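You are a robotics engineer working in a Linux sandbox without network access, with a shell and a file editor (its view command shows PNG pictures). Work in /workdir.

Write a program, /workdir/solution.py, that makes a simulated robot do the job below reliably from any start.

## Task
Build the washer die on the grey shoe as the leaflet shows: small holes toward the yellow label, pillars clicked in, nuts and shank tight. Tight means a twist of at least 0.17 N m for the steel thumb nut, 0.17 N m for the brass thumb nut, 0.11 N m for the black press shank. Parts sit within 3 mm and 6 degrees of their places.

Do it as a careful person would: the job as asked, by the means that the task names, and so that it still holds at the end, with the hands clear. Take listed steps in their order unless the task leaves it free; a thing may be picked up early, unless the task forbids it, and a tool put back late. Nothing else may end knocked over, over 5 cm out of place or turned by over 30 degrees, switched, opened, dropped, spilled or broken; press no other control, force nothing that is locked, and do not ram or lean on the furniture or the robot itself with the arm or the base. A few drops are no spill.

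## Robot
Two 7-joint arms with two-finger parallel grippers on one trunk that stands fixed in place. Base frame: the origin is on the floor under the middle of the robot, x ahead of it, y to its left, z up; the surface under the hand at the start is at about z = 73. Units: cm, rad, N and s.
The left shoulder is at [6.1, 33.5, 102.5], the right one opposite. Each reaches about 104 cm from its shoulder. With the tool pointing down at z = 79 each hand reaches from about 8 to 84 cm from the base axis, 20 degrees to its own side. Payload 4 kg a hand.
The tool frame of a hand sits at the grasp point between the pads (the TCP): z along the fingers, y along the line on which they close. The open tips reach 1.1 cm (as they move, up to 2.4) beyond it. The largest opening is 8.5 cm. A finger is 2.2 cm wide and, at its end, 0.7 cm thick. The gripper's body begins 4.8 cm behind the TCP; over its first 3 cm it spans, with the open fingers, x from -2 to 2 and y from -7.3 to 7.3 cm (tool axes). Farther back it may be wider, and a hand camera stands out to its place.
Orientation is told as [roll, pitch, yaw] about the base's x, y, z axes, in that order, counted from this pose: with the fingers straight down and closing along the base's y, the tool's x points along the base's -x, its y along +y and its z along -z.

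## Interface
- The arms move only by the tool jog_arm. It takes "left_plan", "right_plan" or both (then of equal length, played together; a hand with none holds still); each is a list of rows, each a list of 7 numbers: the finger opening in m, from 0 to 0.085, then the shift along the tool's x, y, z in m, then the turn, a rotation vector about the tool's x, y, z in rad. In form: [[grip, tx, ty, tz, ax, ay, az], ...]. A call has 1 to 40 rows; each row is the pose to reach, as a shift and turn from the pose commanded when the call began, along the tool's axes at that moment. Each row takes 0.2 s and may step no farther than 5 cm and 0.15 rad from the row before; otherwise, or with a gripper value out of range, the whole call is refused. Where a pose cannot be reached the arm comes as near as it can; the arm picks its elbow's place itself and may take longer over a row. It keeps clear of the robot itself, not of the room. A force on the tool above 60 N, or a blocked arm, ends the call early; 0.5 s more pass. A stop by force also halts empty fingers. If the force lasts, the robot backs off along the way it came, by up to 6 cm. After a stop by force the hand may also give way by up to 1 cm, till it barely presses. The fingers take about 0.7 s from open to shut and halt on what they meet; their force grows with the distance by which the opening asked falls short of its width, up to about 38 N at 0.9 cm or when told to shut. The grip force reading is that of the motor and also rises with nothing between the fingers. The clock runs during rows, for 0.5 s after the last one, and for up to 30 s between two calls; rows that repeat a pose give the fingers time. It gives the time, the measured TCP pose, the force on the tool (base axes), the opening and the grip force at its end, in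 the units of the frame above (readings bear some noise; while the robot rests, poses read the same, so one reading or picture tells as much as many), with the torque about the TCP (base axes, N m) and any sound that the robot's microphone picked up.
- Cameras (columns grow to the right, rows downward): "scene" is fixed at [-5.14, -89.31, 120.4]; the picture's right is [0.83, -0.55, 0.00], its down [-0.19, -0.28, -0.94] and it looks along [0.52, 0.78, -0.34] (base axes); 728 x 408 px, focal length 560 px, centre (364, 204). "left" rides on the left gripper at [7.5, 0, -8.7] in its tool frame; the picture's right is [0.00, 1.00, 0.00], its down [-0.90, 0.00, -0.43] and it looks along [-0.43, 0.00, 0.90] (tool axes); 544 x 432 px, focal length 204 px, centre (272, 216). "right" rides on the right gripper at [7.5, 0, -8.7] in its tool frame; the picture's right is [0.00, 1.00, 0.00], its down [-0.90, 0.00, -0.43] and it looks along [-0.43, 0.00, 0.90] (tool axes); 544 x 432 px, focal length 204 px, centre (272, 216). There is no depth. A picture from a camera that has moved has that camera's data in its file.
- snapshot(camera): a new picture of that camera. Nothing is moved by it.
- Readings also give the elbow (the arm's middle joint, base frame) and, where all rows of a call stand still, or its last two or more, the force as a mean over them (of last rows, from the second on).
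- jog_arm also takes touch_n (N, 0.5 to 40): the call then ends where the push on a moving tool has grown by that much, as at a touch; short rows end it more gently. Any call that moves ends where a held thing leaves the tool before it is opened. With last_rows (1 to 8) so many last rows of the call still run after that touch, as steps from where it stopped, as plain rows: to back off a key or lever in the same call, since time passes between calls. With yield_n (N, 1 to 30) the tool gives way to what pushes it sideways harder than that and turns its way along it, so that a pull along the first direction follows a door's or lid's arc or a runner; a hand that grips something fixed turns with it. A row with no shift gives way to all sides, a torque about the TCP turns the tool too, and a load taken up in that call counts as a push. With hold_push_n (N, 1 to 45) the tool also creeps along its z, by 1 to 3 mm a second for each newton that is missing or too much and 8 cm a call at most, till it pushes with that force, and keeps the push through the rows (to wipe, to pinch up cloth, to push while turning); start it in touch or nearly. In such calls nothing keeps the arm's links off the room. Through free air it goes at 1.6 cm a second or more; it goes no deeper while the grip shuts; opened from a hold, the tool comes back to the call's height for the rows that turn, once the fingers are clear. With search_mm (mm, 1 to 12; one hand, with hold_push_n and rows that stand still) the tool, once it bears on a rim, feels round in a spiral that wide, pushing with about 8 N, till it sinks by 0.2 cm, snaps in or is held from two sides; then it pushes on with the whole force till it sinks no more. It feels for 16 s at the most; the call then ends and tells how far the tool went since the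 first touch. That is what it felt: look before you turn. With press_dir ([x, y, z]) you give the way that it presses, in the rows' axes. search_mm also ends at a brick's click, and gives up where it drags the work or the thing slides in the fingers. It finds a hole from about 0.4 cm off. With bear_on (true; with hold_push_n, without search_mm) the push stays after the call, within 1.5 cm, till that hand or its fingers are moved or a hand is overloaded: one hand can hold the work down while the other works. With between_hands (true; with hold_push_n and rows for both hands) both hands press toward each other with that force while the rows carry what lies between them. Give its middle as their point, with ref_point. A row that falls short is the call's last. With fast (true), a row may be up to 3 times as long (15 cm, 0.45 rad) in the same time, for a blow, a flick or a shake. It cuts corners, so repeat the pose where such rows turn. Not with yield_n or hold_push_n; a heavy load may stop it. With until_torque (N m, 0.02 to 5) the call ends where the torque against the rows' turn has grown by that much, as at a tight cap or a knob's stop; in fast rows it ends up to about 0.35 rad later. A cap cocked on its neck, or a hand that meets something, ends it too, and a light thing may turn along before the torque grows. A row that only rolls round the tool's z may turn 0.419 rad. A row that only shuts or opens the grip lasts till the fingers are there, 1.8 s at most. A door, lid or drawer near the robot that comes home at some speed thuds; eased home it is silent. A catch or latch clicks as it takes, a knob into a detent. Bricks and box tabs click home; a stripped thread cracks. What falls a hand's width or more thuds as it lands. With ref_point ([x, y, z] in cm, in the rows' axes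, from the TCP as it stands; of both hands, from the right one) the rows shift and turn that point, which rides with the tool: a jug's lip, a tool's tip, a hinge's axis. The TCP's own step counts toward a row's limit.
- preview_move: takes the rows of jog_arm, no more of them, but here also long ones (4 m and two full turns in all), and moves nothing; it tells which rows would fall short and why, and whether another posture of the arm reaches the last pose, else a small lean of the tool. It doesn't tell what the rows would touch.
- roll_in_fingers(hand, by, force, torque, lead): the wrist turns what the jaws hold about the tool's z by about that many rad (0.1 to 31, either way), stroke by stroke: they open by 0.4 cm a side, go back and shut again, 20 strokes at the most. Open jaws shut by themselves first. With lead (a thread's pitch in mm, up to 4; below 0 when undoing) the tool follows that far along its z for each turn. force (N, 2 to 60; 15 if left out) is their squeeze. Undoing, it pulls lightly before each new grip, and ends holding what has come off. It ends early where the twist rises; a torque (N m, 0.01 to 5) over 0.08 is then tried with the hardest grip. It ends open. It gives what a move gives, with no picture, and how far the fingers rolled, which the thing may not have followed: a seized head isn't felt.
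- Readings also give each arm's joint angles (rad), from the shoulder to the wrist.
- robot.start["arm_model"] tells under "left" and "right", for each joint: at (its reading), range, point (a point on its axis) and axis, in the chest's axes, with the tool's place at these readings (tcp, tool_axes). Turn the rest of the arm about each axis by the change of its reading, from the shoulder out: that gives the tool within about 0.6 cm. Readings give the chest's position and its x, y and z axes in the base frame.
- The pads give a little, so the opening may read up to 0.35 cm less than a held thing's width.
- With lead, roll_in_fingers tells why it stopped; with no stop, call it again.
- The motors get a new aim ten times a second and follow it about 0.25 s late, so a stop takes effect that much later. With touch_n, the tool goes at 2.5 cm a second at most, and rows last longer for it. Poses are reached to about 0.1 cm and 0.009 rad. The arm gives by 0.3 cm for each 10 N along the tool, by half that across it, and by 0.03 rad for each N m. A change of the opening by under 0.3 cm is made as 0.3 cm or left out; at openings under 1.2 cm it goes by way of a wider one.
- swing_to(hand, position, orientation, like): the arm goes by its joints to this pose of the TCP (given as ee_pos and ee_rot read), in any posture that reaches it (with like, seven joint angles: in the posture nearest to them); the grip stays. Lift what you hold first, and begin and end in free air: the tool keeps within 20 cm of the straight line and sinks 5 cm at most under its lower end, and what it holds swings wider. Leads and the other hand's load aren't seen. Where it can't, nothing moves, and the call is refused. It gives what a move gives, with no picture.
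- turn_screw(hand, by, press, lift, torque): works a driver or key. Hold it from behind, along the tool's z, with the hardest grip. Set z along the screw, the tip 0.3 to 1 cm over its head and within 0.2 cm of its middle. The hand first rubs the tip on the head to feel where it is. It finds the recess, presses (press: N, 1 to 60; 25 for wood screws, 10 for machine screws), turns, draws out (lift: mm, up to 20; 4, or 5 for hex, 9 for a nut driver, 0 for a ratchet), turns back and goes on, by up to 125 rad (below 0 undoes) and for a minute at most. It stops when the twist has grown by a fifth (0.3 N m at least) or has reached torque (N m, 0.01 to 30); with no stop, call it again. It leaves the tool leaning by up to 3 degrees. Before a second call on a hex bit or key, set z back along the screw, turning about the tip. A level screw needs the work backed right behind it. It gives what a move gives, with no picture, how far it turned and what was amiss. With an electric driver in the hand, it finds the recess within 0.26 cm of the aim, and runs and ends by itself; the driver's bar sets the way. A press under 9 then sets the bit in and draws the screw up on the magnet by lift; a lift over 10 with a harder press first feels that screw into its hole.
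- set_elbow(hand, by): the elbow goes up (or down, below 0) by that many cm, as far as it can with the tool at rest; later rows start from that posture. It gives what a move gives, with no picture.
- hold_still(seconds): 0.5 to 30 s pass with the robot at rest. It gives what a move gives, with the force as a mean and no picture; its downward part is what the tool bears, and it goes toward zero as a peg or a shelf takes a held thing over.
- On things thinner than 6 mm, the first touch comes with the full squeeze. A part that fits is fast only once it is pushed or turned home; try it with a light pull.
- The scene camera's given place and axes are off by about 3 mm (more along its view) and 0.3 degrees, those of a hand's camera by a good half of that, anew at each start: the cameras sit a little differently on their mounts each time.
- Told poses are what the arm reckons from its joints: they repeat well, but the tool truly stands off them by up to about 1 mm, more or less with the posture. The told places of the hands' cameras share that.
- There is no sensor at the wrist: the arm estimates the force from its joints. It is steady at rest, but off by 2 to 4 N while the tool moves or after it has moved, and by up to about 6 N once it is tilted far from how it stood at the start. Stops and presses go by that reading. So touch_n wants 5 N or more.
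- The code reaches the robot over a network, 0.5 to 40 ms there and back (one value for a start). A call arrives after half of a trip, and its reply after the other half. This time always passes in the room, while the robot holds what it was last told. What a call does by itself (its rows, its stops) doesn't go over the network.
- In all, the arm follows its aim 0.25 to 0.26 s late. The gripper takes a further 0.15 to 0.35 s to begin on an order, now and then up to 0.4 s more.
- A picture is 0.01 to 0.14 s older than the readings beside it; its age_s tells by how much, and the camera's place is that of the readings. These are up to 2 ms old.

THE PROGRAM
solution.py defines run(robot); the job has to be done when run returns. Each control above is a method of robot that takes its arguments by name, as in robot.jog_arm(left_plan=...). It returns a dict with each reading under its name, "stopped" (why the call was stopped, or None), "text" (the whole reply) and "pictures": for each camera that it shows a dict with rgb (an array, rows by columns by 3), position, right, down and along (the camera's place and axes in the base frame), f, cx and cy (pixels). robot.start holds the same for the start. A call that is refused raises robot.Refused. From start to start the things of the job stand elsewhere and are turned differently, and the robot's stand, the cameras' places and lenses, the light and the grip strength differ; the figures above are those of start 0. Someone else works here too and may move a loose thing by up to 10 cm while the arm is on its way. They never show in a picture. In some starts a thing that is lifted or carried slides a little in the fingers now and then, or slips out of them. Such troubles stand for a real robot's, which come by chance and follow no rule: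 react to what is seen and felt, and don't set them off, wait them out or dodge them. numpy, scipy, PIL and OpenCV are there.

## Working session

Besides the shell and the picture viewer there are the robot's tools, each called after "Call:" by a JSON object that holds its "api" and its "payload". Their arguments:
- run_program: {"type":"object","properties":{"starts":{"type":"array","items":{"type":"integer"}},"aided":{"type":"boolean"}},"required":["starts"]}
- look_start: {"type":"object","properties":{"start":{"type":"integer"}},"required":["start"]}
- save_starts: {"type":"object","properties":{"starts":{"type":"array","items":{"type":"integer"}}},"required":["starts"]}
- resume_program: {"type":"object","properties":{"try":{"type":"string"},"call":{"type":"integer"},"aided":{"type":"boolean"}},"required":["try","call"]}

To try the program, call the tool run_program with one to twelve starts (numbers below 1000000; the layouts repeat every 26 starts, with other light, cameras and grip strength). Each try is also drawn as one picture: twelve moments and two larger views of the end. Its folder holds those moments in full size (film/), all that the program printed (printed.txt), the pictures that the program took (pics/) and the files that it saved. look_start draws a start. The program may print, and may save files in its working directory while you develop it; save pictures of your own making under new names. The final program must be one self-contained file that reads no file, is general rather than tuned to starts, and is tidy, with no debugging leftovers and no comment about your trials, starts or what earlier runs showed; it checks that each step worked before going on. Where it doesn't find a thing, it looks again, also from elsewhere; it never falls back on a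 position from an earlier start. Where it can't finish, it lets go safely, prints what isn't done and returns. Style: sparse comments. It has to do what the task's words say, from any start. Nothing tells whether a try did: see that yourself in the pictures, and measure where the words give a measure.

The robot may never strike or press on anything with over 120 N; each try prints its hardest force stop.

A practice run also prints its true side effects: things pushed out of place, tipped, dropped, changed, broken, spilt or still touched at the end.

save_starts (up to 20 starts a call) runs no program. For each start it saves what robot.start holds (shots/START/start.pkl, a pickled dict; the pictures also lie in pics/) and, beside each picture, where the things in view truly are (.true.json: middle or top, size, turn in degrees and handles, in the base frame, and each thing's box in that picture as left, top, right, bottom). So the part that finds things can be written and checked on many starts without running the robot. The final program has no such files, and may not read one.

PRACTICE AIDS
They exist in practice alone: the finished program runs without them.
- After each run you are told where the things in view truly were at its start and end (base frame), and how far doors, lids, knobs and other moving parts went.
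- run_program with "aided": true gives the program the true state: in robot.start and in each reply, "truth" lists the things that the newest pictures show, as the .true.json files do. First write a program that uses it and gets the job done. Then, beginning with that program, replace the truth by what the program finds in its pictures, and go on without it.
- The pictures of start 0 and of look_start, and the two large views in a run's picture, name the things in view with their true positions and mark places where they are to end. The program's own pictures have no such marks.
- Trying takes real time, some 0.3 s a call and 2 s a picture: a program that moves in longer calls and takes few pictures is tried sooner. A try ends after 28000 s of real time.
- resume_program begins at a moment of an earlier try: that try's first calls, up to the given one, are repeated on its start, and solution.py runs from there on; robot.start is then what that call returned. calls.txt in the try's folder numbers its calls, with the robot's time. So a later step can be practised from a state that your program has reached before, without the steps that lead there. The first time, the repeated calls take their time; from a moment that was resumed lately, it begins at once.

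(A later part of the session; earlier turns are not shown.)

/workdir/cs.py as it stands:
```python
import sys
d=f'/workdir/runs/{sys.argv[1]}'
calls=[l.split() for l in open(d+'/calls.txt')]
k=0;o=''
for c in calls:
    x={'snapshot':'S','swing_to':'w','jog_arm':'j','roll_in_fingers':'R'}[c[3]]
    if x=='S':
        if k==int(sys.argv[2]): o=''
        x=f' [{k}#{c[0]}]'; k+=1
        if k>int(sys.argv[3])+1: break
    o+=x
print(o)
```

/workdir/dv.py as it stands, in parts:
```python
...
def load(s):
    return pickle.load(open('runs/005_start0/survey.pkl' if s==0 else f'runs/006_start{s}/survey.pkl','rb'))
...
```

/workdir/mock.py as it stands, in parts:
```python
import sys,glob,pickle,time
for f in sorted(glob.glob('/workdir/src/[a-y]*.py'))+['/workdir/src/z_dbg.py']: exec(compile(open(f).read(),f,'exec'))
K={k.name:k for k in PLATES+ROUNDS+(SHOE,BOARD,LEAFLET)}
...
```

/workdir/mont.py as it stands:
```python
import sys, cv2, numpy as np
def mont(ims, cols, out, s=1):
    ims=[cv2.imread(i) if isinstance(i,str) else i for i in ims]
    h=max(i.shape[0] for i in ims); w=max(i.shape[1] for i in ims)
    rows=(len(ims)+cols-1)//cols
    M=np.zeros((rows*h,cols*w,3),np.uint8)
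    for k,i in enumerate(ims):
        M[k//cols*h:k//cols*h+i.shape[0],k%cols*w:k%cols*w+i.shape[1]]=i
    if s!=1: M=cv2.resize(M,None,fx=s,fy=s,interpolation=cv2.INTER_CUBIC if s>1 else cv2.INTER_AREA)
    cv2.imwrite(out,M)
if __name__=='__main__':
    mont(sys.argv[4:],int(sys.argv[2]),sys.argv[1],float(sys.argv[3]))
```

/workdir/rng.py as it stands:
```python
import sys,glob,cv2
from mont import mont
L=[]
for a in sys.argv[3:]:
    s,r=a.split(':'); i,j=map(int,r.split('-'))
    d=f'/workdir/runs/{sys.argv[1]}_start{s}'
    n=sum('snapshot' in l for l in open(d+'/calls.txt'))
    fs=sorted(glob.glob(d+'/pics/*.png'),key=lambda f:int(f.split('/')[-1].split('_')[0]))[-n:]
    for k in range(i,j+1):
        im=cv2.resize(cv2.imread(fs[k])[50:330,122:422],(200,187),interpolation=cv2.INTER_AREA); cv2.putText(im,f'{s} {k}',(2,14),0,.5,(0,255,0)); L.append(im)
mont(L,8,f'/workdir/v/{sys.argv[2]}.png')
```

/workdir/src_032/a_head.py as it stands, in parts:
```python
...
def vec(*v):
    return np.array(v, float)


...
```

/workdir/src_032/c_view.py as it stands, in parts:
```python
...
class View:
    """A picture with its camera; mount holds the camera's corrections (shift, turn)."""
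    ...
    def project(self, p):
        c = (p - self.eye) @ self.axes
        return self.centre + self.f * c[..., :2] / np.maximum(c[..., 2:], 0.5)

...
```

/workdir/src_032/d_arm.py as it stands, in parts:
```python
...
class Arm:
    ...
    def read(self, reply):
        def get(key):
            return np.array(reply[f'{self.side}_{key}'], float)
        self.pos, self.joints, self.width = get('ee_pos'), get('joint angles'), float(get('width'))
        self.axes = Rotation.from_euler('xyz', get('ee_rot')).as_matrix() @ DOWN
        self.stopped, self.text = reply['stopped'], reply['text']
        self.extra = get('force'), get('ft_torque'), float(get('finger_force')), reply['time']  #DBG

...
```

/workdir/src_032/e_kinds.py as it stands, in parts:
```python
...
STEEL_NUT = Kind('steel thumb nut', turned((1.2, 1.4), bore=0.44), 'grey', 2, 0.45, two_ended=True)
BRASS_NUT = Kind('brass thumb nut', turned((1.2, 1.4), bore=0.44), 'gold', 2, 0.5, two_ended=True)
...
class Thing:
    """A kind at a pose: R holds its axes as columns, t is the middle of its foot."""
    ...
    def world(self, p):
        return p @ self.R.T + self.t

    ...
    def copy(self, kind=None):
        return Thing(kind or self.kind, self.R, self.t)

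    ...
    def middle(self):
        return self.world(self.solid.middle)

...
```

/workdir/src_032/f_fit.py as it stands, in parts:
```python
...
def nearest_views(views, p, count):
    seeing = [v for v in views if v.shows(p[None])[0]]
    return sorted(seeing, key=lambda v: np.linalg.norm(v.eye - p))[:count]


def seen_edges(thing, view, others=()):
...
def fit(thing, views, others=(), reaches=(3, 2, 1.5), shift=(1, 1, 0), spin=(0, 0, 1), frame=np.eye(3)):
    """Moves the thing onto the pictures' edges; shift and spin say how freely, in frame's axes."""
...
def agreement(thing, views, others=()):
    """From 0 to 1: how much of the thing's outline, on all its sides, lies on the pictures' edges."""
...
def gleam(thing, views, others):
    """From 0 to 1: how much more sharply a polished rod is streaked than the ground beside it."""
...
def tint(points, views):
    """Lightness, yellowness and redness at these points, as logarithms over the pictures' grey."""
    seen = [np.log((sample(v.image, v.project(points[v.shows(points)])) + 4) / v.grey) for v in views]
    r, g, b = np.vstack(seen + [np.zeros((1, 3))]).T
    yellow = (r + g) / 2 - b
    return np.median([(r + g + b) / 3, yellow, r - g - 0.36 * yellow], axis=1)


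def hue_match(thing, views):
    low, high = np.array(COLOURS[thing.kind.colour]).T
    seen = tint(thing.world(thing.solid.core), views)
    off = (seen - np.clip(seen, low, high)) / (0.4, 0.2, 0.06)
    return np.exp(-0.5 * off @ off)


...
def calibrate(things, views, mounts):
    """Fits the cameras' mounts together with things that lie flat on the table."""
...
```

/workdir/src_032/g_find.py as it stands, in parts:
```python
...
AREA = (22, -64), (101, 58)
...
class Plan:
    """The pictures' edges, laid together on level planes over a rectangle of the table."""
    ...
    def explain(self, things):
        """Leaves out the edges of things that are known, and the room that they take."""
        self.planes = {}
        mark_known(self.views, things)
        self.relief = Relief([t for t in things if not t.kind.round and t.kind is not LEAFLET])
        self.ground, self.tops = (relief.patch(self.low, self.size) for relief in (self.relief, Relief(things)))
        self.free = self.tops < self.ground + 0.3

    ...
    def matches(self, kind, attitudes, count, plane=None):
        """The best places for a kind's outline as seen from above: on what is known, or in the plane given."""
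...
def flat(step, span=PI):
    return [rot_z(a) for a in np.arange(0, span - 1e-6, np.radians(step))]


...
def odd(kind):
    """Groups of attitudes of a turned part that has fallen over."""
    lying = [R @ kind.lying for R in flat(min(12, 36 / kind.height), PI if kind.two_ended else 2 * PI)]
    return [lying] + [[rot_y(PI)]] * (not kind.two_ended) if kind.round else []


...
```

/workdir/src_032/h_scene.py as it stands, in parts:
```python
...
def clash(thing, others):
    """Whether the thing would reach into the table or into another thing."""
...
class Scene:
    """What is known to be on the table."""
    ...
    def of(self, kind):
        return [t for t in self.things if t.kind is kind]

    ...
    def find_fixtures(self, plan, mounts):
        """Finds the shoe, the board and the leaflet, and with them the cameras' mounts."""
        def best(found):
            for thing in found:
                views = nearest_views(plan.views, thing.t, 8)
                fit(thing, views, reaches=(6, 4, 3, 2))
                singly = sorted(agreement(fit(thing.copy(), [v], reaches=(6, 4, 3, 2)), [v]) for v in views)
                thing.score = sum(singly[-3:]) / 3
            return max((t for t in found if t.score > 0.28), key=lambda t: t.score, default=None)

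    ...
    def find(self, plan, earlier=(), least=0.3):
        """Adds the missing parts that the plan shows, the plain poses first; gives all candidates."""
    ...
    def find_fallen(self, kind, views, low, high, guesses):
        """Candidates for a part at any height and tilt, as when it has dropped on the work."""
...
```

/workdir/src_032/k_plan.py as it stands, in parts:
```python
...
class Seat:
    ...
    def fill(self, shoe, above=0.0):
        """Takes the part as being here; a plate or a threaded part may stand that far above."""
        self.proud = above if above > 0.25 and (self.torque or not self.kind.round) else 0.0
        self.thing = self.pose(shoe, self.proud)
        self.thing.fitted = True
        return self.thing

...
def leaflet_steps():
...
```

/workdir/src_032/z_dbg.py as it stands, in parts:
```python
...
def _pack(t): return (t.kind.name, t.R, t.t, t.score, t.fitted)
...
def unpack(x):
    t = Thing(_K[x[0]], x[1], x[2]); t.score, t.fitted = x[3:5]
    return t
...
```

View /workdir/v/a.png

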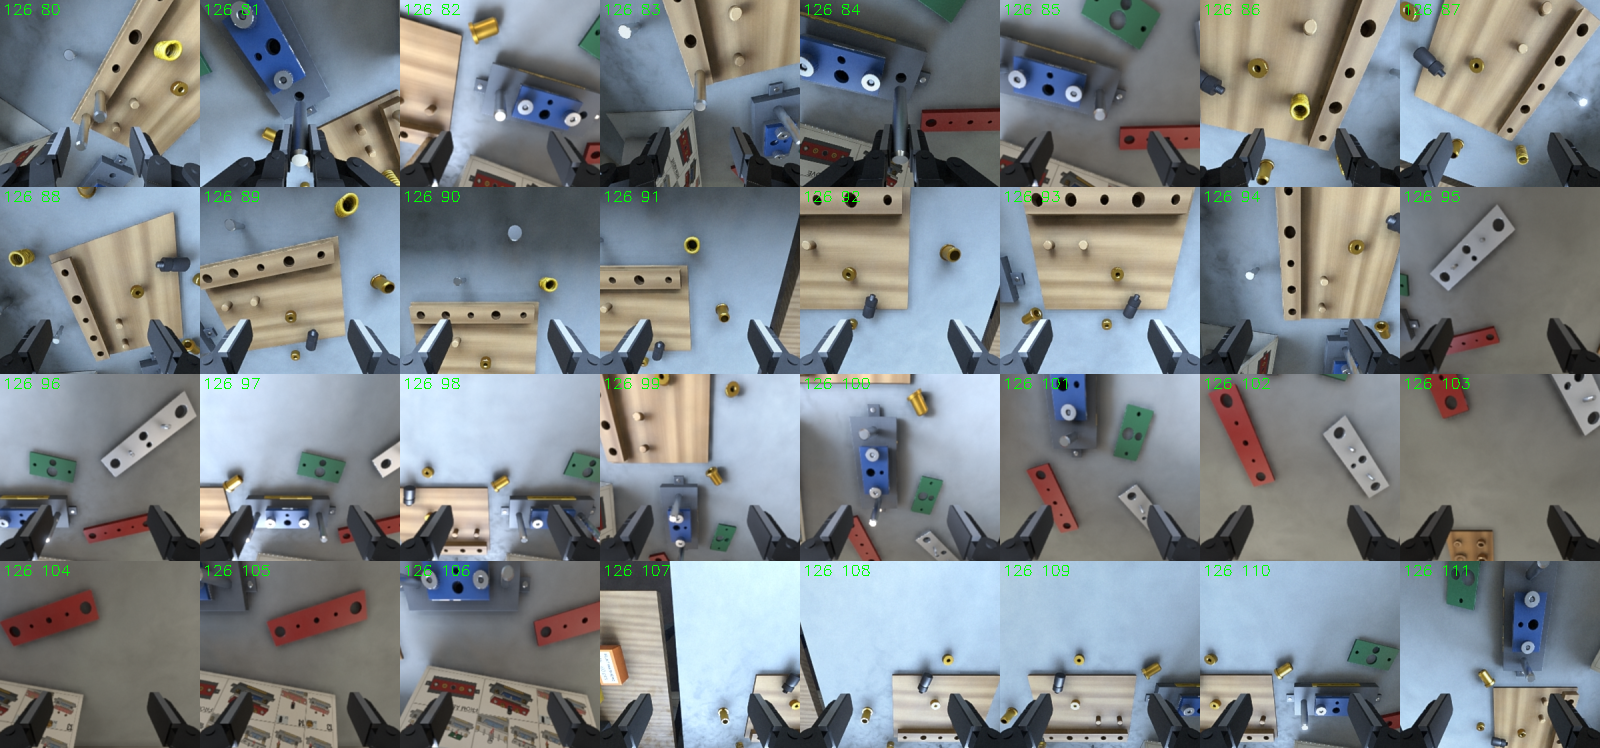

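```bash
cd /workdir && sed -n 409,420p runs/033_start126/calls.txt; python3 - <<'E'
import glob,cv2
from mont import mont
d='/workdir/runs/033_start126'
n=sum('snapshot' in l for l in open(d+'/calls.txt'))
fs=sorted(glob.glob(d+'/pics/*.png'),key=lambda f:int(f.split('/')[-1].split('_')[0]))[-n:]
mont([cv2.imread(fs[k]) for k in (86,87,88)],3,'/workdir/v/a.png')
E
python3 cs.py 033_start127 122 136; python3 rng.py 033 b 127:130-145
```

```text
409 1173.8 s snapshot
410 1175.2 s jog_arm
411 1177.2 s jog_arm
412 1178.5 s jog_arm
413 1179.8 s jog_arm
414 1181.2 s jog_arm
415 1183.2 s jog_arm
416 1184.6 s swing_to
417 1184.6 s snapshot
418 1191.0 s swing_to
419 1197.3 s swing_to
420 1197.4 s snapshot
 [122#653]jjjj [123#658]jwj [124#662]jjjjjw [125#669]jjj [126#673]j [127#675]j [128#677]j [129#679]j [130#681]j [131#683]j [132#685]jjj [133#689]jjwj [134#694]jjjjjwjw [135#703]ww [136#706]w
```

View /workdir/v/a.png

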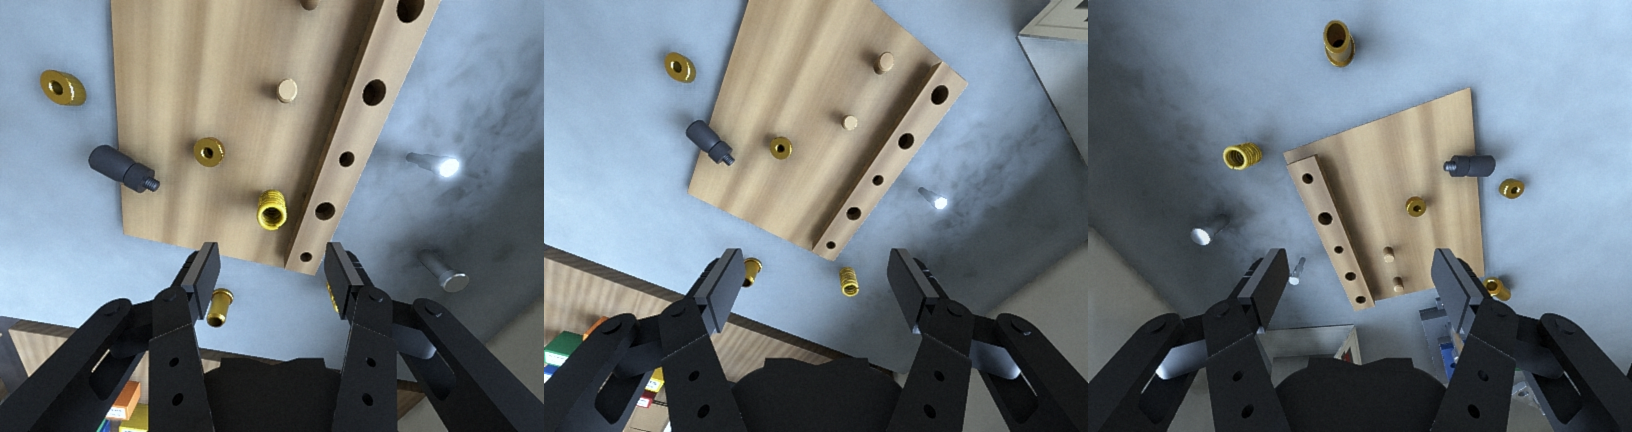

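View /workdir/v/b.png

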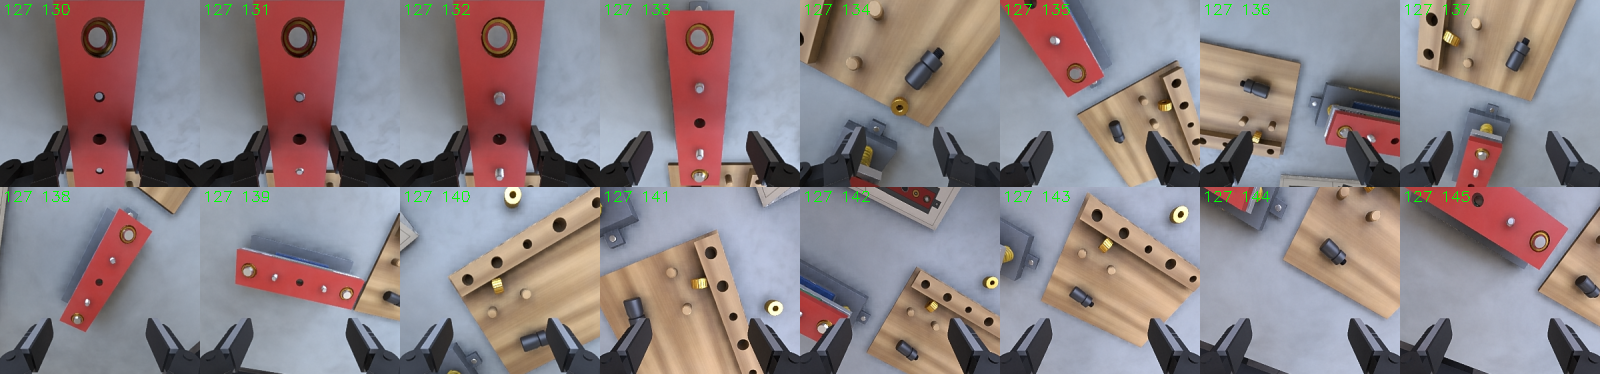

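```bash
cd /workdir && ls runs/033_start127/pics | head -8; cat runs/033_start127/pics/$(ls runs/033_start127/pics | grep json | tail -1); echo; cat src/c_view.py; sed -n 1,93p src/b_solid.py
```

```text
000_left.json
000_left.png
000_right.json
000_right.png
000_scene.json
000_scene.png
011_left.json
011_left.png
{"position": [51.97, 14.1, 104.16], "right": [-1.0, -0.0035, 0.0038], "down": [-0.0016, 0.9047, 0.4259], "along": [-0.0049, 0.4259, -0.9047], "f": 204.5, "cx": 272.0, "cy": 216.0, "age_s": 0.032}
# ---------------------------------------------------------------- pictures

EDGE_FLOOR = 2.8


def edge_directions(image, floor):
    """Per pixel the doubled angle of the colour gradient, as a vector that saturates at length 1."""
    gx, gy = (cv2.Sobel(image, cv2.CV_32F, *d, scale=0.125) for d in ((1, 0), (0, 1)))
    channels = gx.size // (gx.shape[0] * gx.shape[1])
    mean = np.full((1, channels), 1 / channels, np.float32)
    xx, yy, xy = (cv2.transform(g, mean) for g in (gx * gx, gy * gy, gx * gy))
    total = xx + yy + np.float32(floor ** 2)
    return cv2.merge([(xx - yy) / total, 2 * xy / total])


class View:
    """A picture with its camera; mount holds the camera's corrections (shift, turn)."""

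    def __init__(self, picture, mount, blind=None):
        self.image = cv2.GaussianBlur(np.asarray(picture['rgb'], np.uint8), (0, 0), 0.6)
        self.told_eye = np.array(picture['position'], float)
        axes = np.array([picture[k] for k in ('right', 'down', 'along')], float).T
        self.told_axes = Rotation.from_matrix(axes).as_matrix()
        self.f = picture['f']
        self.centre = vec(picture['cx'], picture['cy']) - 0.5
        self.mount = mount
        self.usable = np.zeros(self.image.shape[:2], np.uint8)
        self.usable[3:-3, 3:-3] = 1
        if blind is not None:
            self.usable[blind] = 0
        pixels = self.image[4:240:8, 4::8].reshape(-1, 3) + 4.0
        colourful = pixels.max(1) / pixels.min(1)
        self.grey = np.median(pixels[colourful <= np.percentile(colourful, 70)], axis=0)
        self.known = np.zeros_like(self.usable)
        self.layers, self.fields = {False: self.image}, {}
        self.update()

    def layer(self, coiled):
        """The picture; for coils, its yellowness with the gaps closed."""
        if coiled not in self.layers:
            g, b = (self.image[..., k] / np.float32(self.grey[k]) for k in (1, 2))
            yellow = cv2.morphologyEx(200 * (g - b) / (g + b + 0.6), cv2.MORPH_CLOSE,
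                                      cv2.getStructuringElement(cv2.MORPH_ELLIPSE, (7, 7)))
            self.layers[coiled] = np.clip(cv2.GaussianBlur(yellow, (0, 0), 1) + 75, 0, 255).astype(np.uint8)[..., None]
        return self.layers[coiled]

    def directions(self, uv, coiled):
        if coiled not in self.fields:
            self.fields[coiled] = (127 * edge_directions(self.layer(coiled), EDGE_FLOOR) + 128.5).astype(np.uint8)
        return (sample(self.fields[coiled], uv) - 128) / 127

    def update(self):
        self.eye = self.told_eye + self.told_axes @ self.mount[:3]
        self.axes = self.told_axes @ turn(self.mount[3:])

    def project(self, p):
        c = (p - self.eye) @ self.axes
        return self.centre + self.f * c[..., :2] / np.maximum(c[..., 2:], 0.5)

    def shows(self, p):
        return sample(self.usable, self.project(p), cv2.INTER_NEAREST) > 0

    def edge_offsets(self, p, t, reach, coiled=False):
        """Looks across model edges: image normals, offsets to the picture's edges, strengths."""
        uv = self.project(p)
        along = unit(self.project(p + 0.02 * t) - uv)
        normal = np.c_[-along[:, 1], along[:, 0]]
        s = np.arange(-reach - 1, reach + 1.01, 0.5)
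        line = uv[:, None] + normal[:, None] * s[:, None]
        image = self.layer(coiled)
        colours = sum(sample(image, line + k * along[:, None]) for k in (-1.0, 0.0, 1.0)) / 3
        slope = np.sqrt(((colours[:, 2:] - colours[:, :-2]) ** 2).mean(-1))
        s, mid = s[2:-2], slope[:, 1:-1]
        peak = (mid >= slope[:, :-2]) & (mid > slope[:, 2:])
        worth = peak * mid / (mid + 12) * np.exp(-0.5 * (s / (0.7 * reach)) ** 2)
        k = worth.argmax(1)
        rows = np.arange(len(p))
        a, b, c = slope[rows, k], slope[rows, k + 1], slope[rows, k + 2]
        offset = s[k] + 0.25 * np.clip((a - c) / (a - 2 * b + c - 1e-6), -1, 1)
        return normal, offset, peak[rows, k] * b * b / (b * b + 25)


def sample(image, uv, mode=cv2.INTER_LINEAR):
    flat = np.ascontiguousarray(uv, np.float32).reshape(-1, 2)
    n = len(flat)
    padded = np.zeros((n // 1024 + 1, 1024, 2), np.float32)
    padded.reshape(-1, 2)[:n] = flat
    out = cv2.remap(image, padded, None, mode).astype(np.float32)
    return out.reshape((-1,) + image.shape[2:])[:n].reshape(uv.shape[:-1] + image.shape[2:])


# ---------------------------------------------------------------- solid models

class Solid:
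    """Boxes (x0, x1, y0, y1, z0, z1) and upright rods less bores (x, y, r, z0, z1)."""

    def __init__(self, boxes=(), rods=(), bores=(), pitch=0.25, outline=False, coiled=False):
        self.boxes = np.array(boxes, float).reshape(-1, 6)
        self.rods = np.array(rods, float).reshape(-1, 5)
        self.bores = np.array(bores, float).reshape(-1, 5)
        self.pitch, self.outline, self.coiled = pitch, outline, coiled
        points, tangents = [], []
        for x, y, r, z0, z1 in np.vstack([self.rods, self.bores]):
            a = np.linspace(0, 2 * PI, max(12, int(2 * PI * round(r, 1) / pitch)), endpoint=False)
            chamfer = z1 - z0 < 0.25
            for z in (z1 if z0 else z0,) if chamfer else (z0, z1):
                points.append(np.c_[x + r * np.cos(a), y + r * np.sin(a), z + 0 * a])
                tangents.append(np.c_[-np.sin(a), np.cos(a), 0 * a])
        for box in self.boxes.reshape(-1, 3, 2):
            for k in range(3):
                n = max(1, int(round(box[k, 1] - box[k, 0]) / (2 * pitch)))
                for u, v in itertools.product(box[k - 1], box[k - 2]):
                    p = np.zeros((n, 3))
                    p[:, k] = box[k, 0] + (np.arange(n) + 0.5) / n * (box[k, 1] - box[k, 0])
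                    p[:, k - 1], p[:, k - 2] = u, v
                    points.append(p)
                    tangents.append(np.tile(np.eye(3)[k], (n, 1)))
        self.points, self.tangents = np.vstack(points), np.vstack(tangents)
        self.middle = (self.points.min(0) + self.points.max(0)) / 2
        self.radius = np.linalg.norm(self.points - self.middle, axis=1).max()
        inner = np.random.default_rng(0).uniform(self.points.min(0), self.points.max(0), (600, 3))
        self.core = inner[np.argsort(self.distance(inner) > -0.1, kind='stable')[:60]]
        self.lumps = [np.array(list(itertools.product(box[:2], box[2:4], (z, min(z + 2.3, box[5])))))
                      for box in self.boxes for z in np.arange(box[4], box[5], 2.3)]
        ring = np.array([rot_z(a)[0] for a in np.arange(16) * PI / 8])
        self.lumps += [np.vstack([(x, y, z) + r * ring for z in (z0, z1)]) for x, y, r, z0, z1 in self.rods]

    def distance(self, p, hollow=True):
        """Signed distance of points from the surface."""
        def combine(*parts):
            outside = np.sqrt(sum(np.maximum(q, 0) ** 2 for q in parts))
            return outside + np.minimum(np.maximum.reduce(parts), 0)

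        def rod(cx, cy, r, z0, z1):
            return combine(np.hypot(x - cx, y - cy) - r, np.maximum(z0 - z, z - z1))

        x, y, z = p[..., 0], p[..., 1], p[..., 2]
        d = np.full(x.shape, 1e3)
        for x0, x1, y0, y1, z0, z1 in self.boxes:
            d = np.minimum(d, combine(np.maximum(x0 - x, x - x1), np.maximum(y0 - y, y - y1),
                                      np.maximum(z0 - z, z - z1)))
        for r in self.rods:
            d = np.minimum(d, rod(*r))
        if hollow:
            for cx, cy, r, z0, z1 in self.bores:
                d = np.maximum(d, -rod(cx, cy, r, z0 - 0.1, z1 + 0.1))
        return d

    def all_edges(self, eye):
        points, tangents = [self.points], [self.tangents]
        for x, y, r, z0, z1 in self.rods:
            d = np.hypot(eye[0] - x, eye[1] - y)
            a, b = np.arctan2(eye[1] - y, eye[0] - x), np.arccos(min(1.0, r / max(d, 1e-6)))
            slant = d / np.hypot(d, eye[2] - z1)
            n = int(round(z1 - z0, 1) * round(slant, 1) / self.pitch)
            z = z0 + (np.arange(n) + 0.5) / max(n, 1) * (z1 - z0)
            for t in (a - b, a + b):
                points.append(np.c_[x + r * np.cos(t) + 0 * z, y + r * np.sin(t) + 0 * z, z])
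                tangents.append(np.tile(UP, (n, 1)))
        return np.vstack(points), np.vstack(tangents)

    def hides(self, p, eye):
        steps = vec(0.12, 0.25, 0.45, 0.7, 1.0, 1.4, 1.9, 2.5, 3.2, 4.2)
        way = unit(eye - p)
        if self.distance(p).min() < 1:
            return self.distance(p[:, None] + way[:, None] * steps[:, None]).min(1) < -0.02
        for _ in range(12):
            gap = np.maximum(self.distance(p), 0)
            p = p + way * np.minimum(gap, 20)[:, None]
        return gap < 0.1

    def edges(self, eye):
        """Points and tangents of the edges that are seen from a place in the model's frame."""
        p, t = self.all_edges(eye)
        if self.outline:
            way = unit(eye - p)
            line = p[:, None] + way[:, None] * vec(-2, -1, -0.4, 0.4, 1, 2)[:, None]
            aside = 0.05 * unit(np.cross(way, t))[:, None]
            seen = np.maximum(*(self.distance(line + s * aside, False).min(1) for s in (1, -1))) > 0.01
        else:
            seen = ~self.hides(p, eye)
        return p[seen], t[seen]
```

```bash
cd /workdir && cat ep.py b5.py; ls runs | sed 's/_.*//' | sort | uniq -c | tr '\n' ' '; for r in 020 024 025 029; do ls runs/${r}_*/pics | wc -l; done
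```

```text
# search episodes of the recorded runs -> episodes.pkl
from an import *
out=[]
for d in sorted(glob.glob('runs/01[0-9]_start*')+glob.glob('runs/02[0-9]_start*')):
    name=os.path.basename(d)
    if not os.path.exists(d+'/log.txt') or name[:3] in('011','012','013'): continue
    r=Run(name); L=open(d+'/log.txt').read().split('\n'); n=0; cp=None; cur=None
    states={}
    for x in r.notes:
        if x[0]=='state': states[x[1]]=x
    for l in L:
        if l.startswith('    #'): n=int(l.split()[0][1:])
        if l.startswith('  checkpoint'):
            if cur and cur['stages']: cur['end']=n; out.append(cur)
            cur=dict(run=name,n0=int(l.split()[1]),stages=[])
        if l.startswith('search') and cur: cur['stages'].append(n)
    if cur and cur['stages']: cur['end']=n; out.append(cur)
    for e in out:
        if e['run']!=name: continue
        st=states[e['n0']]; things=[unpack(t) for t in st[2]]; S=Scene(); S.things=things
        e['lost']=st[7][-1] if len(st)>7 and st[7] else None
        e['kind']=e['lost'][1] if e['lost'] else ([k.name for k in S.missing()] or [None])[0]
        T={}
        for m in r.order:
            if e['n0']<m<=e['end']:
                for t in r.vn[m][5] or []:
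                    k=NM.get(t['name'])
                    if k and k.name==e['kind'] and all(np.linalg.norm(o.middle-t['centre'])>1.2 for o in S.of(k)): T=t
        e['truth']=T
        print(len([x for x in out if 'truth' in x])-1,name,e['n0'],e['stages'],e['end'],e['kind'],e['lost'] and e['lost'][0][:2].round(),T.get('centre'),T.get('tilt'))
pickle.dump(out,open('episodes.pkl','wb'))
# b5.py EP... : hypotheses of a search episode, stage by stage
import an
from an import *
an.RGB=False
E=pickle.load(open('episodes.pkl','rb'))
def load(i,upto):
    e=E[i]; r=Run(e['run']); st=[x for x in r.notes if x[0]=='state' and x[1]==e['n0']][-1]
    S=Scene(); S.things=[unpack(t) for t in st[2]]; S.shoe,S.board=S.things[:2]
    V=[r.view(n,st[3][r.vn[n][2]=='right']) for n in r.order if e['n0']<n<=upto and r.order.index(n)<len(r.files)]
    return e,r,S,V,an._K[e['kind']]
if __name__=='__main__':
  for a in sys.argv[1:]:
    i,k=map(int,a.split(':')) if ':' in a else (int(a),0)
    e,r,S,V,kind=load(i,E[i]['stages'][k] if k<3 else E[i]['end']); t0=time.time()
    near=e['lost'][0] if e['lost'] else S.shoe.t; span=(15,24,200,200)[k]
    area=np.maximum(near[:2]-span,AREA[0]),np.minimum(near[:2]+span,AREA[1]); T=e['truth']
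    def show(tag,found):
        found=sorted([t for t in found if t.kind is kind],key=lambda t:-t.score)
        good=[t for t in found if T and np.linalg.norm(t.middle-T['centre'])<0.6]
        bad=[t for t in found if t not in good and not(T and np.linalg.norm(t.middle-T['centre'])<2)]
        print('   ',tag,f'{time.time()-t0:.0f}s','true',good[:1],'other',bad[:1])
    print(a,e['run'],e['kind'],len(V),'views',T.get('centre'),T.get('tilt'))
    S.dropped={kind:near}; seats=[q for st in leaflet_steps() for q in st if q.kind is kind and not any(t.fitted and t.kind is kind and np.linalg.norm(t.t-q.pose(S.shoe).t)<.3 for t in S.things)]; W=Worker.__new__(Worker); W.scene=S; W.forget_moved(V); known=list(S.things); show('find',S.find(Plan(V,*area))); S.things=known
    if not os.environ.get('NF'): show('fall',S.find_fallen(kind,V,*area,[t for q in seats for t in q.cocked(S.shoe)])); S.find_seated([q.pose(S.shoe,q.catch) for q in seats],V)
      1 002       1 003       1 004       1 005      12 006       1 007       1 008       4 009      12 010       1 011       1 012       1 013      12 014      12 015       1 017       1 018       1 019      12 020       1 021       1 022      12 024      12 025       1 026       1 027       1 028      12 029       1 030       1 031      12 032      12 033 0
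4447
4739
4357ls: cannot access 'runs/020_*/pics': No such file or directory
```

```bash
cd /workdir && cat > rp.py <<'E'
# offline replay for runs without notes
import sys,glob,pickle,time,json,os
for f in sorted(glob.glob('/workdir/src/[a-y]*.py'))+['/workdir/src/z_dbg.py']: exec(compile(open(f).read(),f,'exec'))
def files(run):
    d='/workdir/runs/'+run; n=sum('snapshot' in l for l in open(d+'/calls.txt'))
    return sorted(glob.glob(d+'/pics/*.png'),key=lambda f:int(f.split('/')[-1].split('_')[0]))[-n:]
def view(f,M,w=8.5):
    p=json.load(open(f[:-3]+'json')); p['rgb']=cv2.imread(f)[...,::-1].copy()
    r,c=np.indices(p['rgb'].shape[:2]); v=View(p,M['right' in f],((r>240)&(np.abs(c-p['cx'])>8*w-1))|(r>345)); v.file=f; return v
def scene(run,n=46):
    c=f'/workdir/v/sc_{run}.pkl'
    if not os.path.exists(c):
        M=[np.zeros(6),np.zeros(6)]; V=[view(f,M) for f in files(run)[:n]]; S=Scene()
        S.find_fixtures(Plan(V[:26],*AREA),M); calibrate([S.shoe,S.board],V,M); S.find(Plan(V,*AREA))
        calibrate([t for t in S.things if t.level and t.score > 0.55 or t is S.shoe],V,M)
        pickle.dump(([_pack(t) for t in S.things],M),open(c,'wb'))
    L,M=pickle.load(open(c,'rb')); S=Scene(); S.things=[unpack(t) for t in L]; S.shoe,S.board=S.things[:2]
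    return S,M
def upto(S,kind,was):
    "fills the seats before kind; drops the loose part of the kind nearest to was"
    for st in leaflet_steps():
        if st[0].kind is kind: break
        S.things=[t for t in S.things if t.kind is not st[0].kind]+[s.fill(S.shoe) for s in st]
    S.things.remove(min(S.of(kind),key=lambda t:np.linalg.norm(t.middle[:2]-was))); return st
def draw(v,things,others=(),r=45,z=4):
    c=v.project(things[0].middle).round().astype(int); im=cv2.copyMakeBorder(cv2.imread(v.file),r,r,r,r,0)[c[1]:c[1]+2*r,c[0]:c[0]+2*r]
    im=cv2.resize(im,None,fx=z,fy=z,interpolation=cv2.INTER_CUBIC)
    for t,col in zip(things,[(0,0,255),(255,0,0),(0,160,0)]):
        for u in v.project(seen_edges(t,v,others)[0]): cv2.circle(im,tuple(((u-c+r+.5)*z).astype(int).tolist()),1,col,-1)
    return im
E
cat > f1.py <<'E'
from rp import *
from rp import _pack
from mont import mont
S,M=scene('033_start127'); seats=upto(S,BRASS_NUT,(62,-3)); F=files('033_start127'); T=vec(71.9,-8.4,75.1); kind=BRASS_NUT
near=vec(62,3,74); S.dropped[kind]=near
for n,span in((140,15),(146,24)):
    V=[view(f,M) for f in F[135:n]]; known=list(S.things); area=np.maximum(near[:2]-span,AREA[0]),np.minimum(near[:2]+span,AREA[1])
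    def show(tag,found):
        found=sorted([t for t in found if t.kind is kind],key=lambda t:-t.score)
        print(tag,'true',[t for t in found if np.linalg.norm(t.middle-T)<1.5][:3],'other',[t for t in found if np.linalg.norm(t.middle-T)>1.5][:1])
    show('find',S.find(Plan(V,*area))); S.things=known
    show('fall',S.find_fallen(kind,V,*area,[]))
c=nearest_views(V,T,8); best=[]
for R in flat(10):
    R=R@kind.lying; t=Thing(kind,R,T-R@kind.solid.middle); fit(t,c[:5],S.things,(4,3,2,1.5)); t.score=agreement(t,c[:5],S.things); best.append(t)
t=max(best,key=lambda t:t.score); print(t,hue_match(t,c[:5]),tint(t.world(t.solid.core),c[:5]),clash(t,S.things),[round(agreement(t,[v],S.things),2) for v in c])
mont([draw(v,[t],S.things,30,5) for v in c],4,'/workdir/v/a.png')
E
time python3 f1.py 2>&1 | tail -8 | cut -c1-330
```

```text
find true [<brass thumb nut [72.04 -8.79 74.6 ] tilt 0 yaw 0.0 s 0.28>, <brass thumb nut [71.75 -8.6  75.1 ] tilt 90 yaw 139.9 s 0.23>] other [<brass thumb nut [67.8  -4.62 75.1 ] tilt 90 yaw -42.8 s 0.21>]
  fallen [<brass thumb nut [72.07 -8.73 74.75] tilt 37 yaw 0.9 s 0.33>, <brass thumb nut [72.09 -8.75 74.66] tilt 37 yaw 0.9 s 0.29>, <brass thumb nut [72.07 -8.28 75.32] tilt 26 yaw -6.7 s 0.26>]
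fall true [<brass thumb nut [72.07 -8.73 74.75] tilt 37 yaw 0.9 s 0.33>, <brass thumb nut [72.09 -8.75 74.66] tilt 37 yaw 0.9 s 0.29>, <brass thumb nut [72.07 -8.28 75.32] tilt 26 yaw -6.7 s 0.26>] other [<brass thumb nut [69.7  -3.   74.65] tilt 75 yaw 87.2 s 0.13>]
find true [<brass thumb nut [71.79 -8.75 74.6 ] tilt 0 yaw 0.0 s 0.17>, <brass thumb nut [72.07 -8.37 75.1 ] tilt 90 yaw -148.6 s 0.04>] other [<brass thumb nut [72.87 -6.56 75.1 ] tilt 90 yaw -6.4 s 0.22>]
  fallen [<brass thumb nut [71.8  -8.71 74.75] tilt 5 yaw 0.3 s 0.19>, <brass thumb nut [72.25 -8.03 75.22] tilt 48 yaw -5.9 s 0.16>, <brass thumb nut [72.33 -8.07 75.11] tilt 11 yaw -0.4 s 0.10>]
fall true [<brass thumb nut [71.8  -8.71 74.75] tilt 5 yaw 0.3 s 0.19>, <brass thumb nut [72.25 -8.03 75.22] tilt 48 yaw -5.9 s 0.16>, <brass thumb nut [72.33 -8.07 75.11] tilt 11 yaw -0.4 s 0.10>] other [<brass thumb nut [84.84 13.96 74.72] tilt 125 yaw -176.5 s 0.08>]
<brass thumb nut [71.91 -8.38 75.1 ] tilt 90 yaw -18.7 s 0.71> 1.0 [-0.18  0.75 -0.08] False [np.float64(0.66), np.float64(0.68), np.float64(0.65), np.float64(0.68), np.float64(0.71), np.float64(0.54), np.float64(0.66), np.float64(0.67)]
real	0m46.094s
user	0m48.182s
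sys	0m0.388s
```

View /workdir/v/a.png

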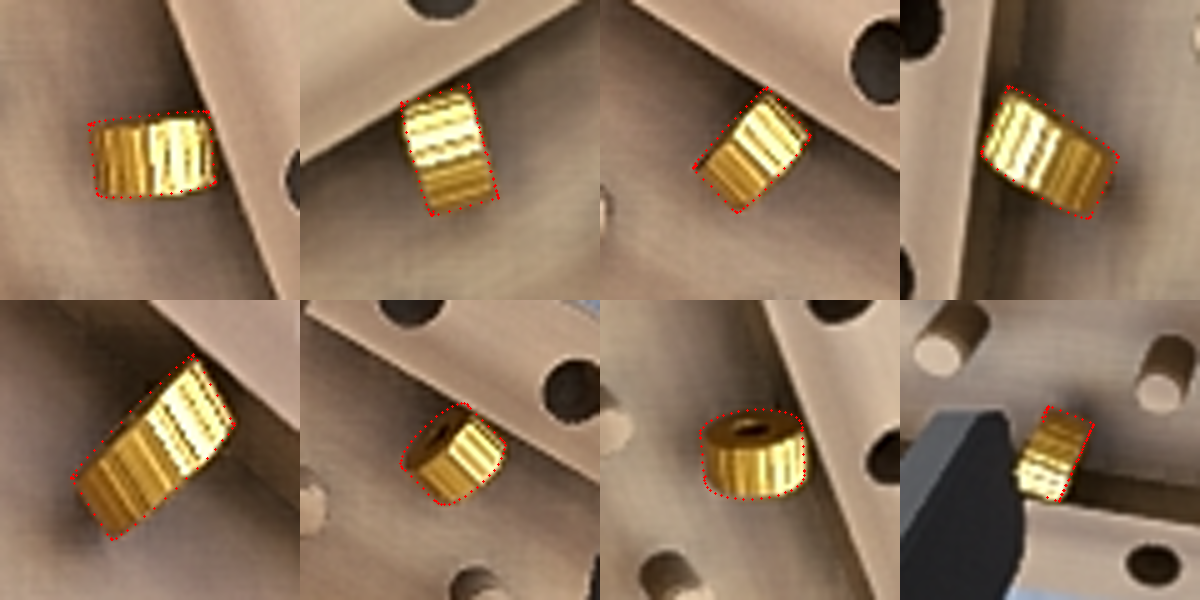

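```bash
cd /workdir && python3 cs.py 033_start131 46 400 | sed 's/#[0-9]*//g; s/\] *\([jw]\) \[/\1/g' | tr -d ' ' | fold -w 200
```

```text
[46]wwww[47]jjjjjw[48]jjj[49j50j51j52j53j54j55j56]jjjj[57]wwjww[58]jjjjjwj[59]jjjjjjwwjwwjjjjjjjj[60]jw[61]jjjjjww[62]jjjjjjjwjjjjjjjj[63]ww[64]jjjjjw[65]jjj[66j67j68j69j70j71j72]jjjj[73]jww[74]jjjjjw
jww[75w76w77w78w79]ww[80w81w82w83w84w85w86w87w88w89]wwjww[90]wwwww[91w92w93w94w95w96w97w98w99]ww[100]wwww[101w102]www[103w104w105w106w107w108w109w110w111]ww[112]wwww[113w114]wwww[115w116w117]ww[118]ww
[119]wwww[120w121w122w123w124w125]wwww[126]ww[127]wwwww[128]jw[129]jjjjjjw[130w131w132]jww[133]jjjjjwwjjjjjjjw[134]jjjjjw[135]jjjjRjRjRjjj[136]jww[137]jjjjjjw[138w139w140w141w142w143w144w145w146w147w1
48w149w150w151]wwww[152w153w154w155w156w157w158w159w160]ww[161]wwww[162w163]www[164w165w166w167w168w169w170w171w172]ww[173]wwww[174w175]wwww[176w177w178]ww[179]ww[180]wwww[181w182w183w184w185w186]wwww
[187]ww[188]wwww[189]jw[190]jjjjjjww[191w192w193w194w195w196]ww[197w198]ww[199w200w201w202w203w204w205w206]wwwww[207w208w209w210w211w212w213w214w215]ww[216]wwww[217w218]www[219w220w221w222w223w224w225
w226w227]ww[228]wwww[229w230]wwww[231w232w233]ww[234]ww[235]wwww[236w237w238w239w240w241]wwww[242]wwww[243]ww[244]jw[245]jw[246w247w248w249w250w251w252w253w254w255w256w257w258]ww[259]jwj[260w261]wwwww
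[262w263w264w265w266w267w268w269w270]ww[271]wwww[272w273]www[274w275w276w277w278w279w280w281w282]ww[283]wwww[284w285]wwww[286w287w288]ww[289]ww[290]wwww[291w292w293w294w295w296]wwww[297]ww[298w299]jw[
300]jw[301w302]ww[303w304]ww[305]jw[306]jjjjjwjw[307]ww[308w309w310w311]jw[312]jjjjjww[313]jjjjjjjjjjRjRjRjjj[314]wwjww[315]jjjjjwwj[316]jjjjjjjjjwwjwwjjjjjjjj[317]wwjww[318]jjjjjwwj[319]jjjjjjjjwwjww
jjjjjjjj[320]jw[321]jjjjjwj[322]jjjjjjjjj[323]wwjww[324]jjjjjjjww[325]ww[326w327]jwww[328]jjjjjwwwjjjjjjwjww[329]jjjjjwwj[330]jjjjjjjjj[331]jjwj[332]jjjjjwj[333]jjjjjjjjj[334]jw[335]jjjjjwwj[336]jjjjj
jjjjj[337]ww[338]jjjjjwj[339]jjj[340j341j342j343]jjjjjwjjjjjjjjjwjjjjjjjjjwjjjjjjjjjwjjjjjjjjjwjjjjjjjjj[344]jw[345]jjjjjjw[346w347w348]jw[349]jjjjjww[350]jjjjjjjjjjjwjjjjjjjj[351]wwjww[352]jjjjjwwj[3
53]jjjjjjjjjwwjwwjjjjjjjj[354w355]jjjjjww[356]jjj[357j358j359j360j361j362j363j364]jjj[365]jwwj[366]jjjjjww[367]jjj[368j369j370j371j372j373]jjj[374]jjwwj[375]jjjjjw[376]jjjjjRjRjRjjj[377]wwjw[378]jjjjj
ww[379]jjjjRjRjRjjj[380]jww[381]jjjjjwjjw[382w383w384]wwjww[385]jjjjjwwjjjjjjjww[386]jjjjjwwj[387]jjjjjRjRjjj[388]www
```

```bash
cd /workdir && python3 rng.py 033 a 131:74-77 131:129-133 131:137-140 131:189-193 131:243-247 131:297-311 131:324-325
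```

```text
(no output)
```

View /workdir/v/a.png

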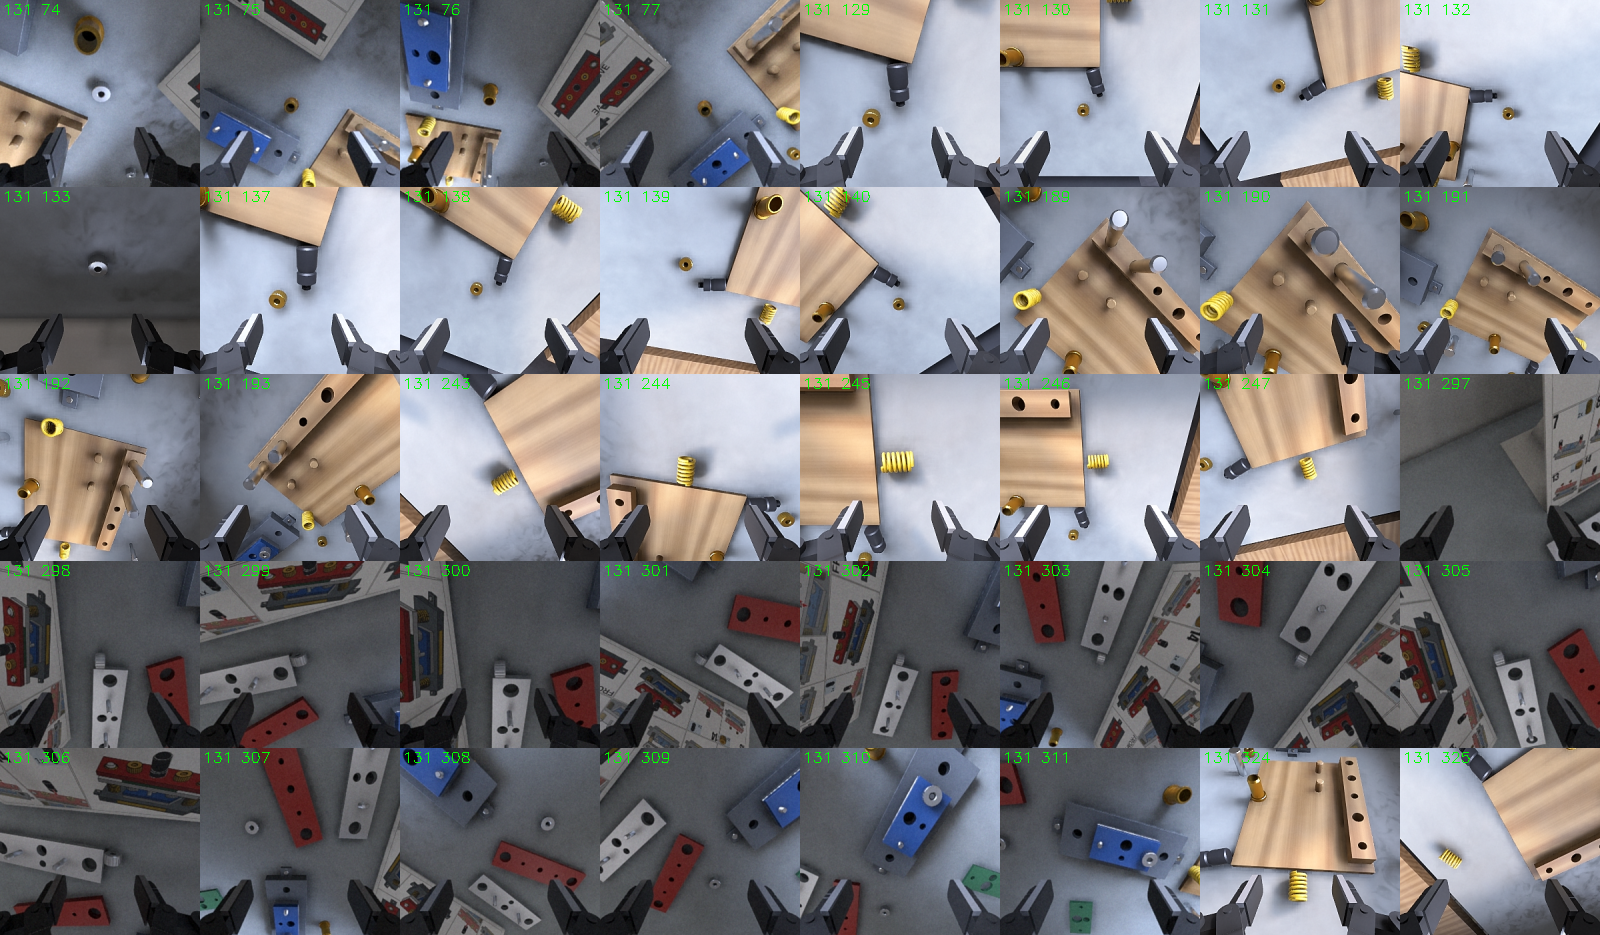

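```bash
cd /workdir; cat > f2.py <<'E'
from rp import *
from mont import mont
import rp
rp.log=lambda *a,**k:None
EP={'a':('033_start127',BRASS_NUT,(62,-3),(62,3),(71.9,-8.4,75.1),135,((140,15),(146,24),(186,200))),
    'b':('033_start131',STEEL_NUT,(71.4,-1.6),(69,5),(71.5,27,74.2),75,((90,24),(126,200),)),
    'c':('033_start131',STEEL_NUT,(71.4,-1.6),(71,27),(71.5,27,74.2),301,((304,15),))}
def setup(e):
    run,kind,was,near,T,n0,stages=EP[e]; S,M=scene(run); upto(S,kind,was); F=files(run); near=vec(*near,74); S.dropped[kind]=near
    return S,M,F,kind,near,vec(*T),n0,stages
if __name__=='__main__':
  for e in sys.argv[1]:
    S,M,F,kind,near,T,n0,stages=setup(e)
    for n,span in stages:
        t0=time.time()
        V=[view(f,M) for f in F[n0:n]]; known=list(S.things); area=np.maximum(near[:2]-span,AREA[0]),np.minimum(near[:2]+span,AREA[1])
        def show(tag,found):
            found=sorted([t for t in found if t.kind is kind],key=lambda t:-t.score)
            print(e,span,tag,f'{time.time()-t0:.0f}s','true',[t for t in found if np.linalg.norm(t.middle-T)<1.5][:1],'other',[t for t in found if np.linalg.norm(t.middle-T)>1.5][:1])
        P=Plan(V,*area); P.explain(S.things); m=P.matches(kind,odd(kind)[0],450)
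        print('   rank',[(i,t) for i,t in enumerate(m) if np.linalg.norm((t.middle-T)[:2])<1.5][:1],'top',m[0].score,m[7].score)
        show('find',S.find(P)); S.things=known
        if len(sys.argv)>2: show('fall',S.find_fallen(kind,V,*area,[]))
E
cat > f3.py <<'E'
from f2 import *
S,M,F,kind,near,T,n0,st=setup('b'); ims=[]
for V in ([view(f,M) for f in F[298:305]],[view(f,M) for f in F[75:126]]):
  c=nearest_views(V,T,5); best=[]
  for R,dx,dy in itertools.product(flat(20),(-1,0,1),(-.5,.5)):
    R=R@kind.lying; t=Thing(kind,R,T+(dx,dy,0)-R@kind.solid.middle); fit(t,c[:5],S.things,(4,3,2,1.5)); t.score=agreement(t,c[:5],S.things)*(not clash(t,S.things)); best.append(t)
  t=max(best,key=lambda t:t.score); print(t,hue_match(t,c),tint(t.world(t.solid.core),c),gleam(t,c,S.things))
  ims+=[draw(v,[t],S.things,30,4) for v in c]
mont(ims,5,'/workdir/v/a.png')
E
python3 f3.py; (python3 f2.py a > o1.txt 2>&1 & python3 f2.py bc > o2.txt 2>&1; wait); cat o1.txt o2.txt | sed 's/ thumb nut//g' | cut -c1-220
```

```text
<steel thumb nut [71.76 26.43 74.2 ] tilt 90 yaw -163.1 s 0.21> 1.0 [-0.03 -0.02  0.  ] 0.0
<steel thumb nut [71.89 27.21 74.2 ] tilt 90 yaw -178.5 s 0.45> 1.0 [-0.03 -0.01  0.01] 0.07262510479472964
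   rank [(2, <brass [71.75 -8.75 75.1 ] tilt 90 yaw 168.0 s 0.39>)] top 0.41423014 0.3558897
a 15 find 2s true [<brass [72.04 -8.79 74.6 ] tilt 0 yaw 0.0 s 0.28>] other [<brass [67.8  -4.62 75.1 ] tilt 90 yaw -42.8 s 0.21>]
   rank [(0, <brass [72.   -8.38 75.1 ] tilt 90 yaw 24.0 s 0.46>)] top 0.45795447 0.33494547
a 24 find 2s true [<brass [71.79 -8.75 74.6 ] tilt 0 yaw 0.0 s 0.17>] other [<brass [72.87 -6.56 75.1 ] tilt 90 yaw -6.4 s 0.22>]
   rank [(3, <brass [72.   -8.38 75.1 ] tilt 90 yaw 24.0 s 0.46>)] top 0.53160924 0.42529362
a 200 find 11s true [<brass [71.8  -8.58 74.6 ] tilt 0 yaw 0.0 s 0.14>] other [<brass [69.86 -3.12 74.6 ] tilt 0 yaw 0.0 s 0.17>]
   rank [(6, <steel [71.88 26.88 74.2 ] tilt 90 yaw 12.0 s 0.34>)] top 0.37026682 0.33956036
b 24 find 3s true [<steel [71.94 27.06 74.2 ] tilt 90 yaw 166.5 s 0.46>] other [<steel [51.79  0.23 73.7 ] tilt 0 yaw 0.0 s 0.15>]
   rank [(59, <steel [72.   26.88 74.2 ] tilt 90 yaw 108.0 s 0.30>)] top 0.5302818 0.42307383
b 200 find 8s true [<steel [72.1  26.92 73.7 ] tilt 0 yaw -0.0 s 0.22>] other [<steel [100.25  37.94  74.2 ] tilt 90 yaw 125.1 s 0.77>]
   rank [(1, <steel [71.88 27.12 74.2 ] tilt 90 yaw 0.0 s 0.32>)] top 0.40472034 0.25427467
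c 15 find 1s true [<steel [71.89 27.19 74.2 ] tilt 90 yaw -178.5 s 0.46>] other [<steel [72.4  41.37 74.9 ] tilt 0 yaw 0.0 s 0.06>]
```

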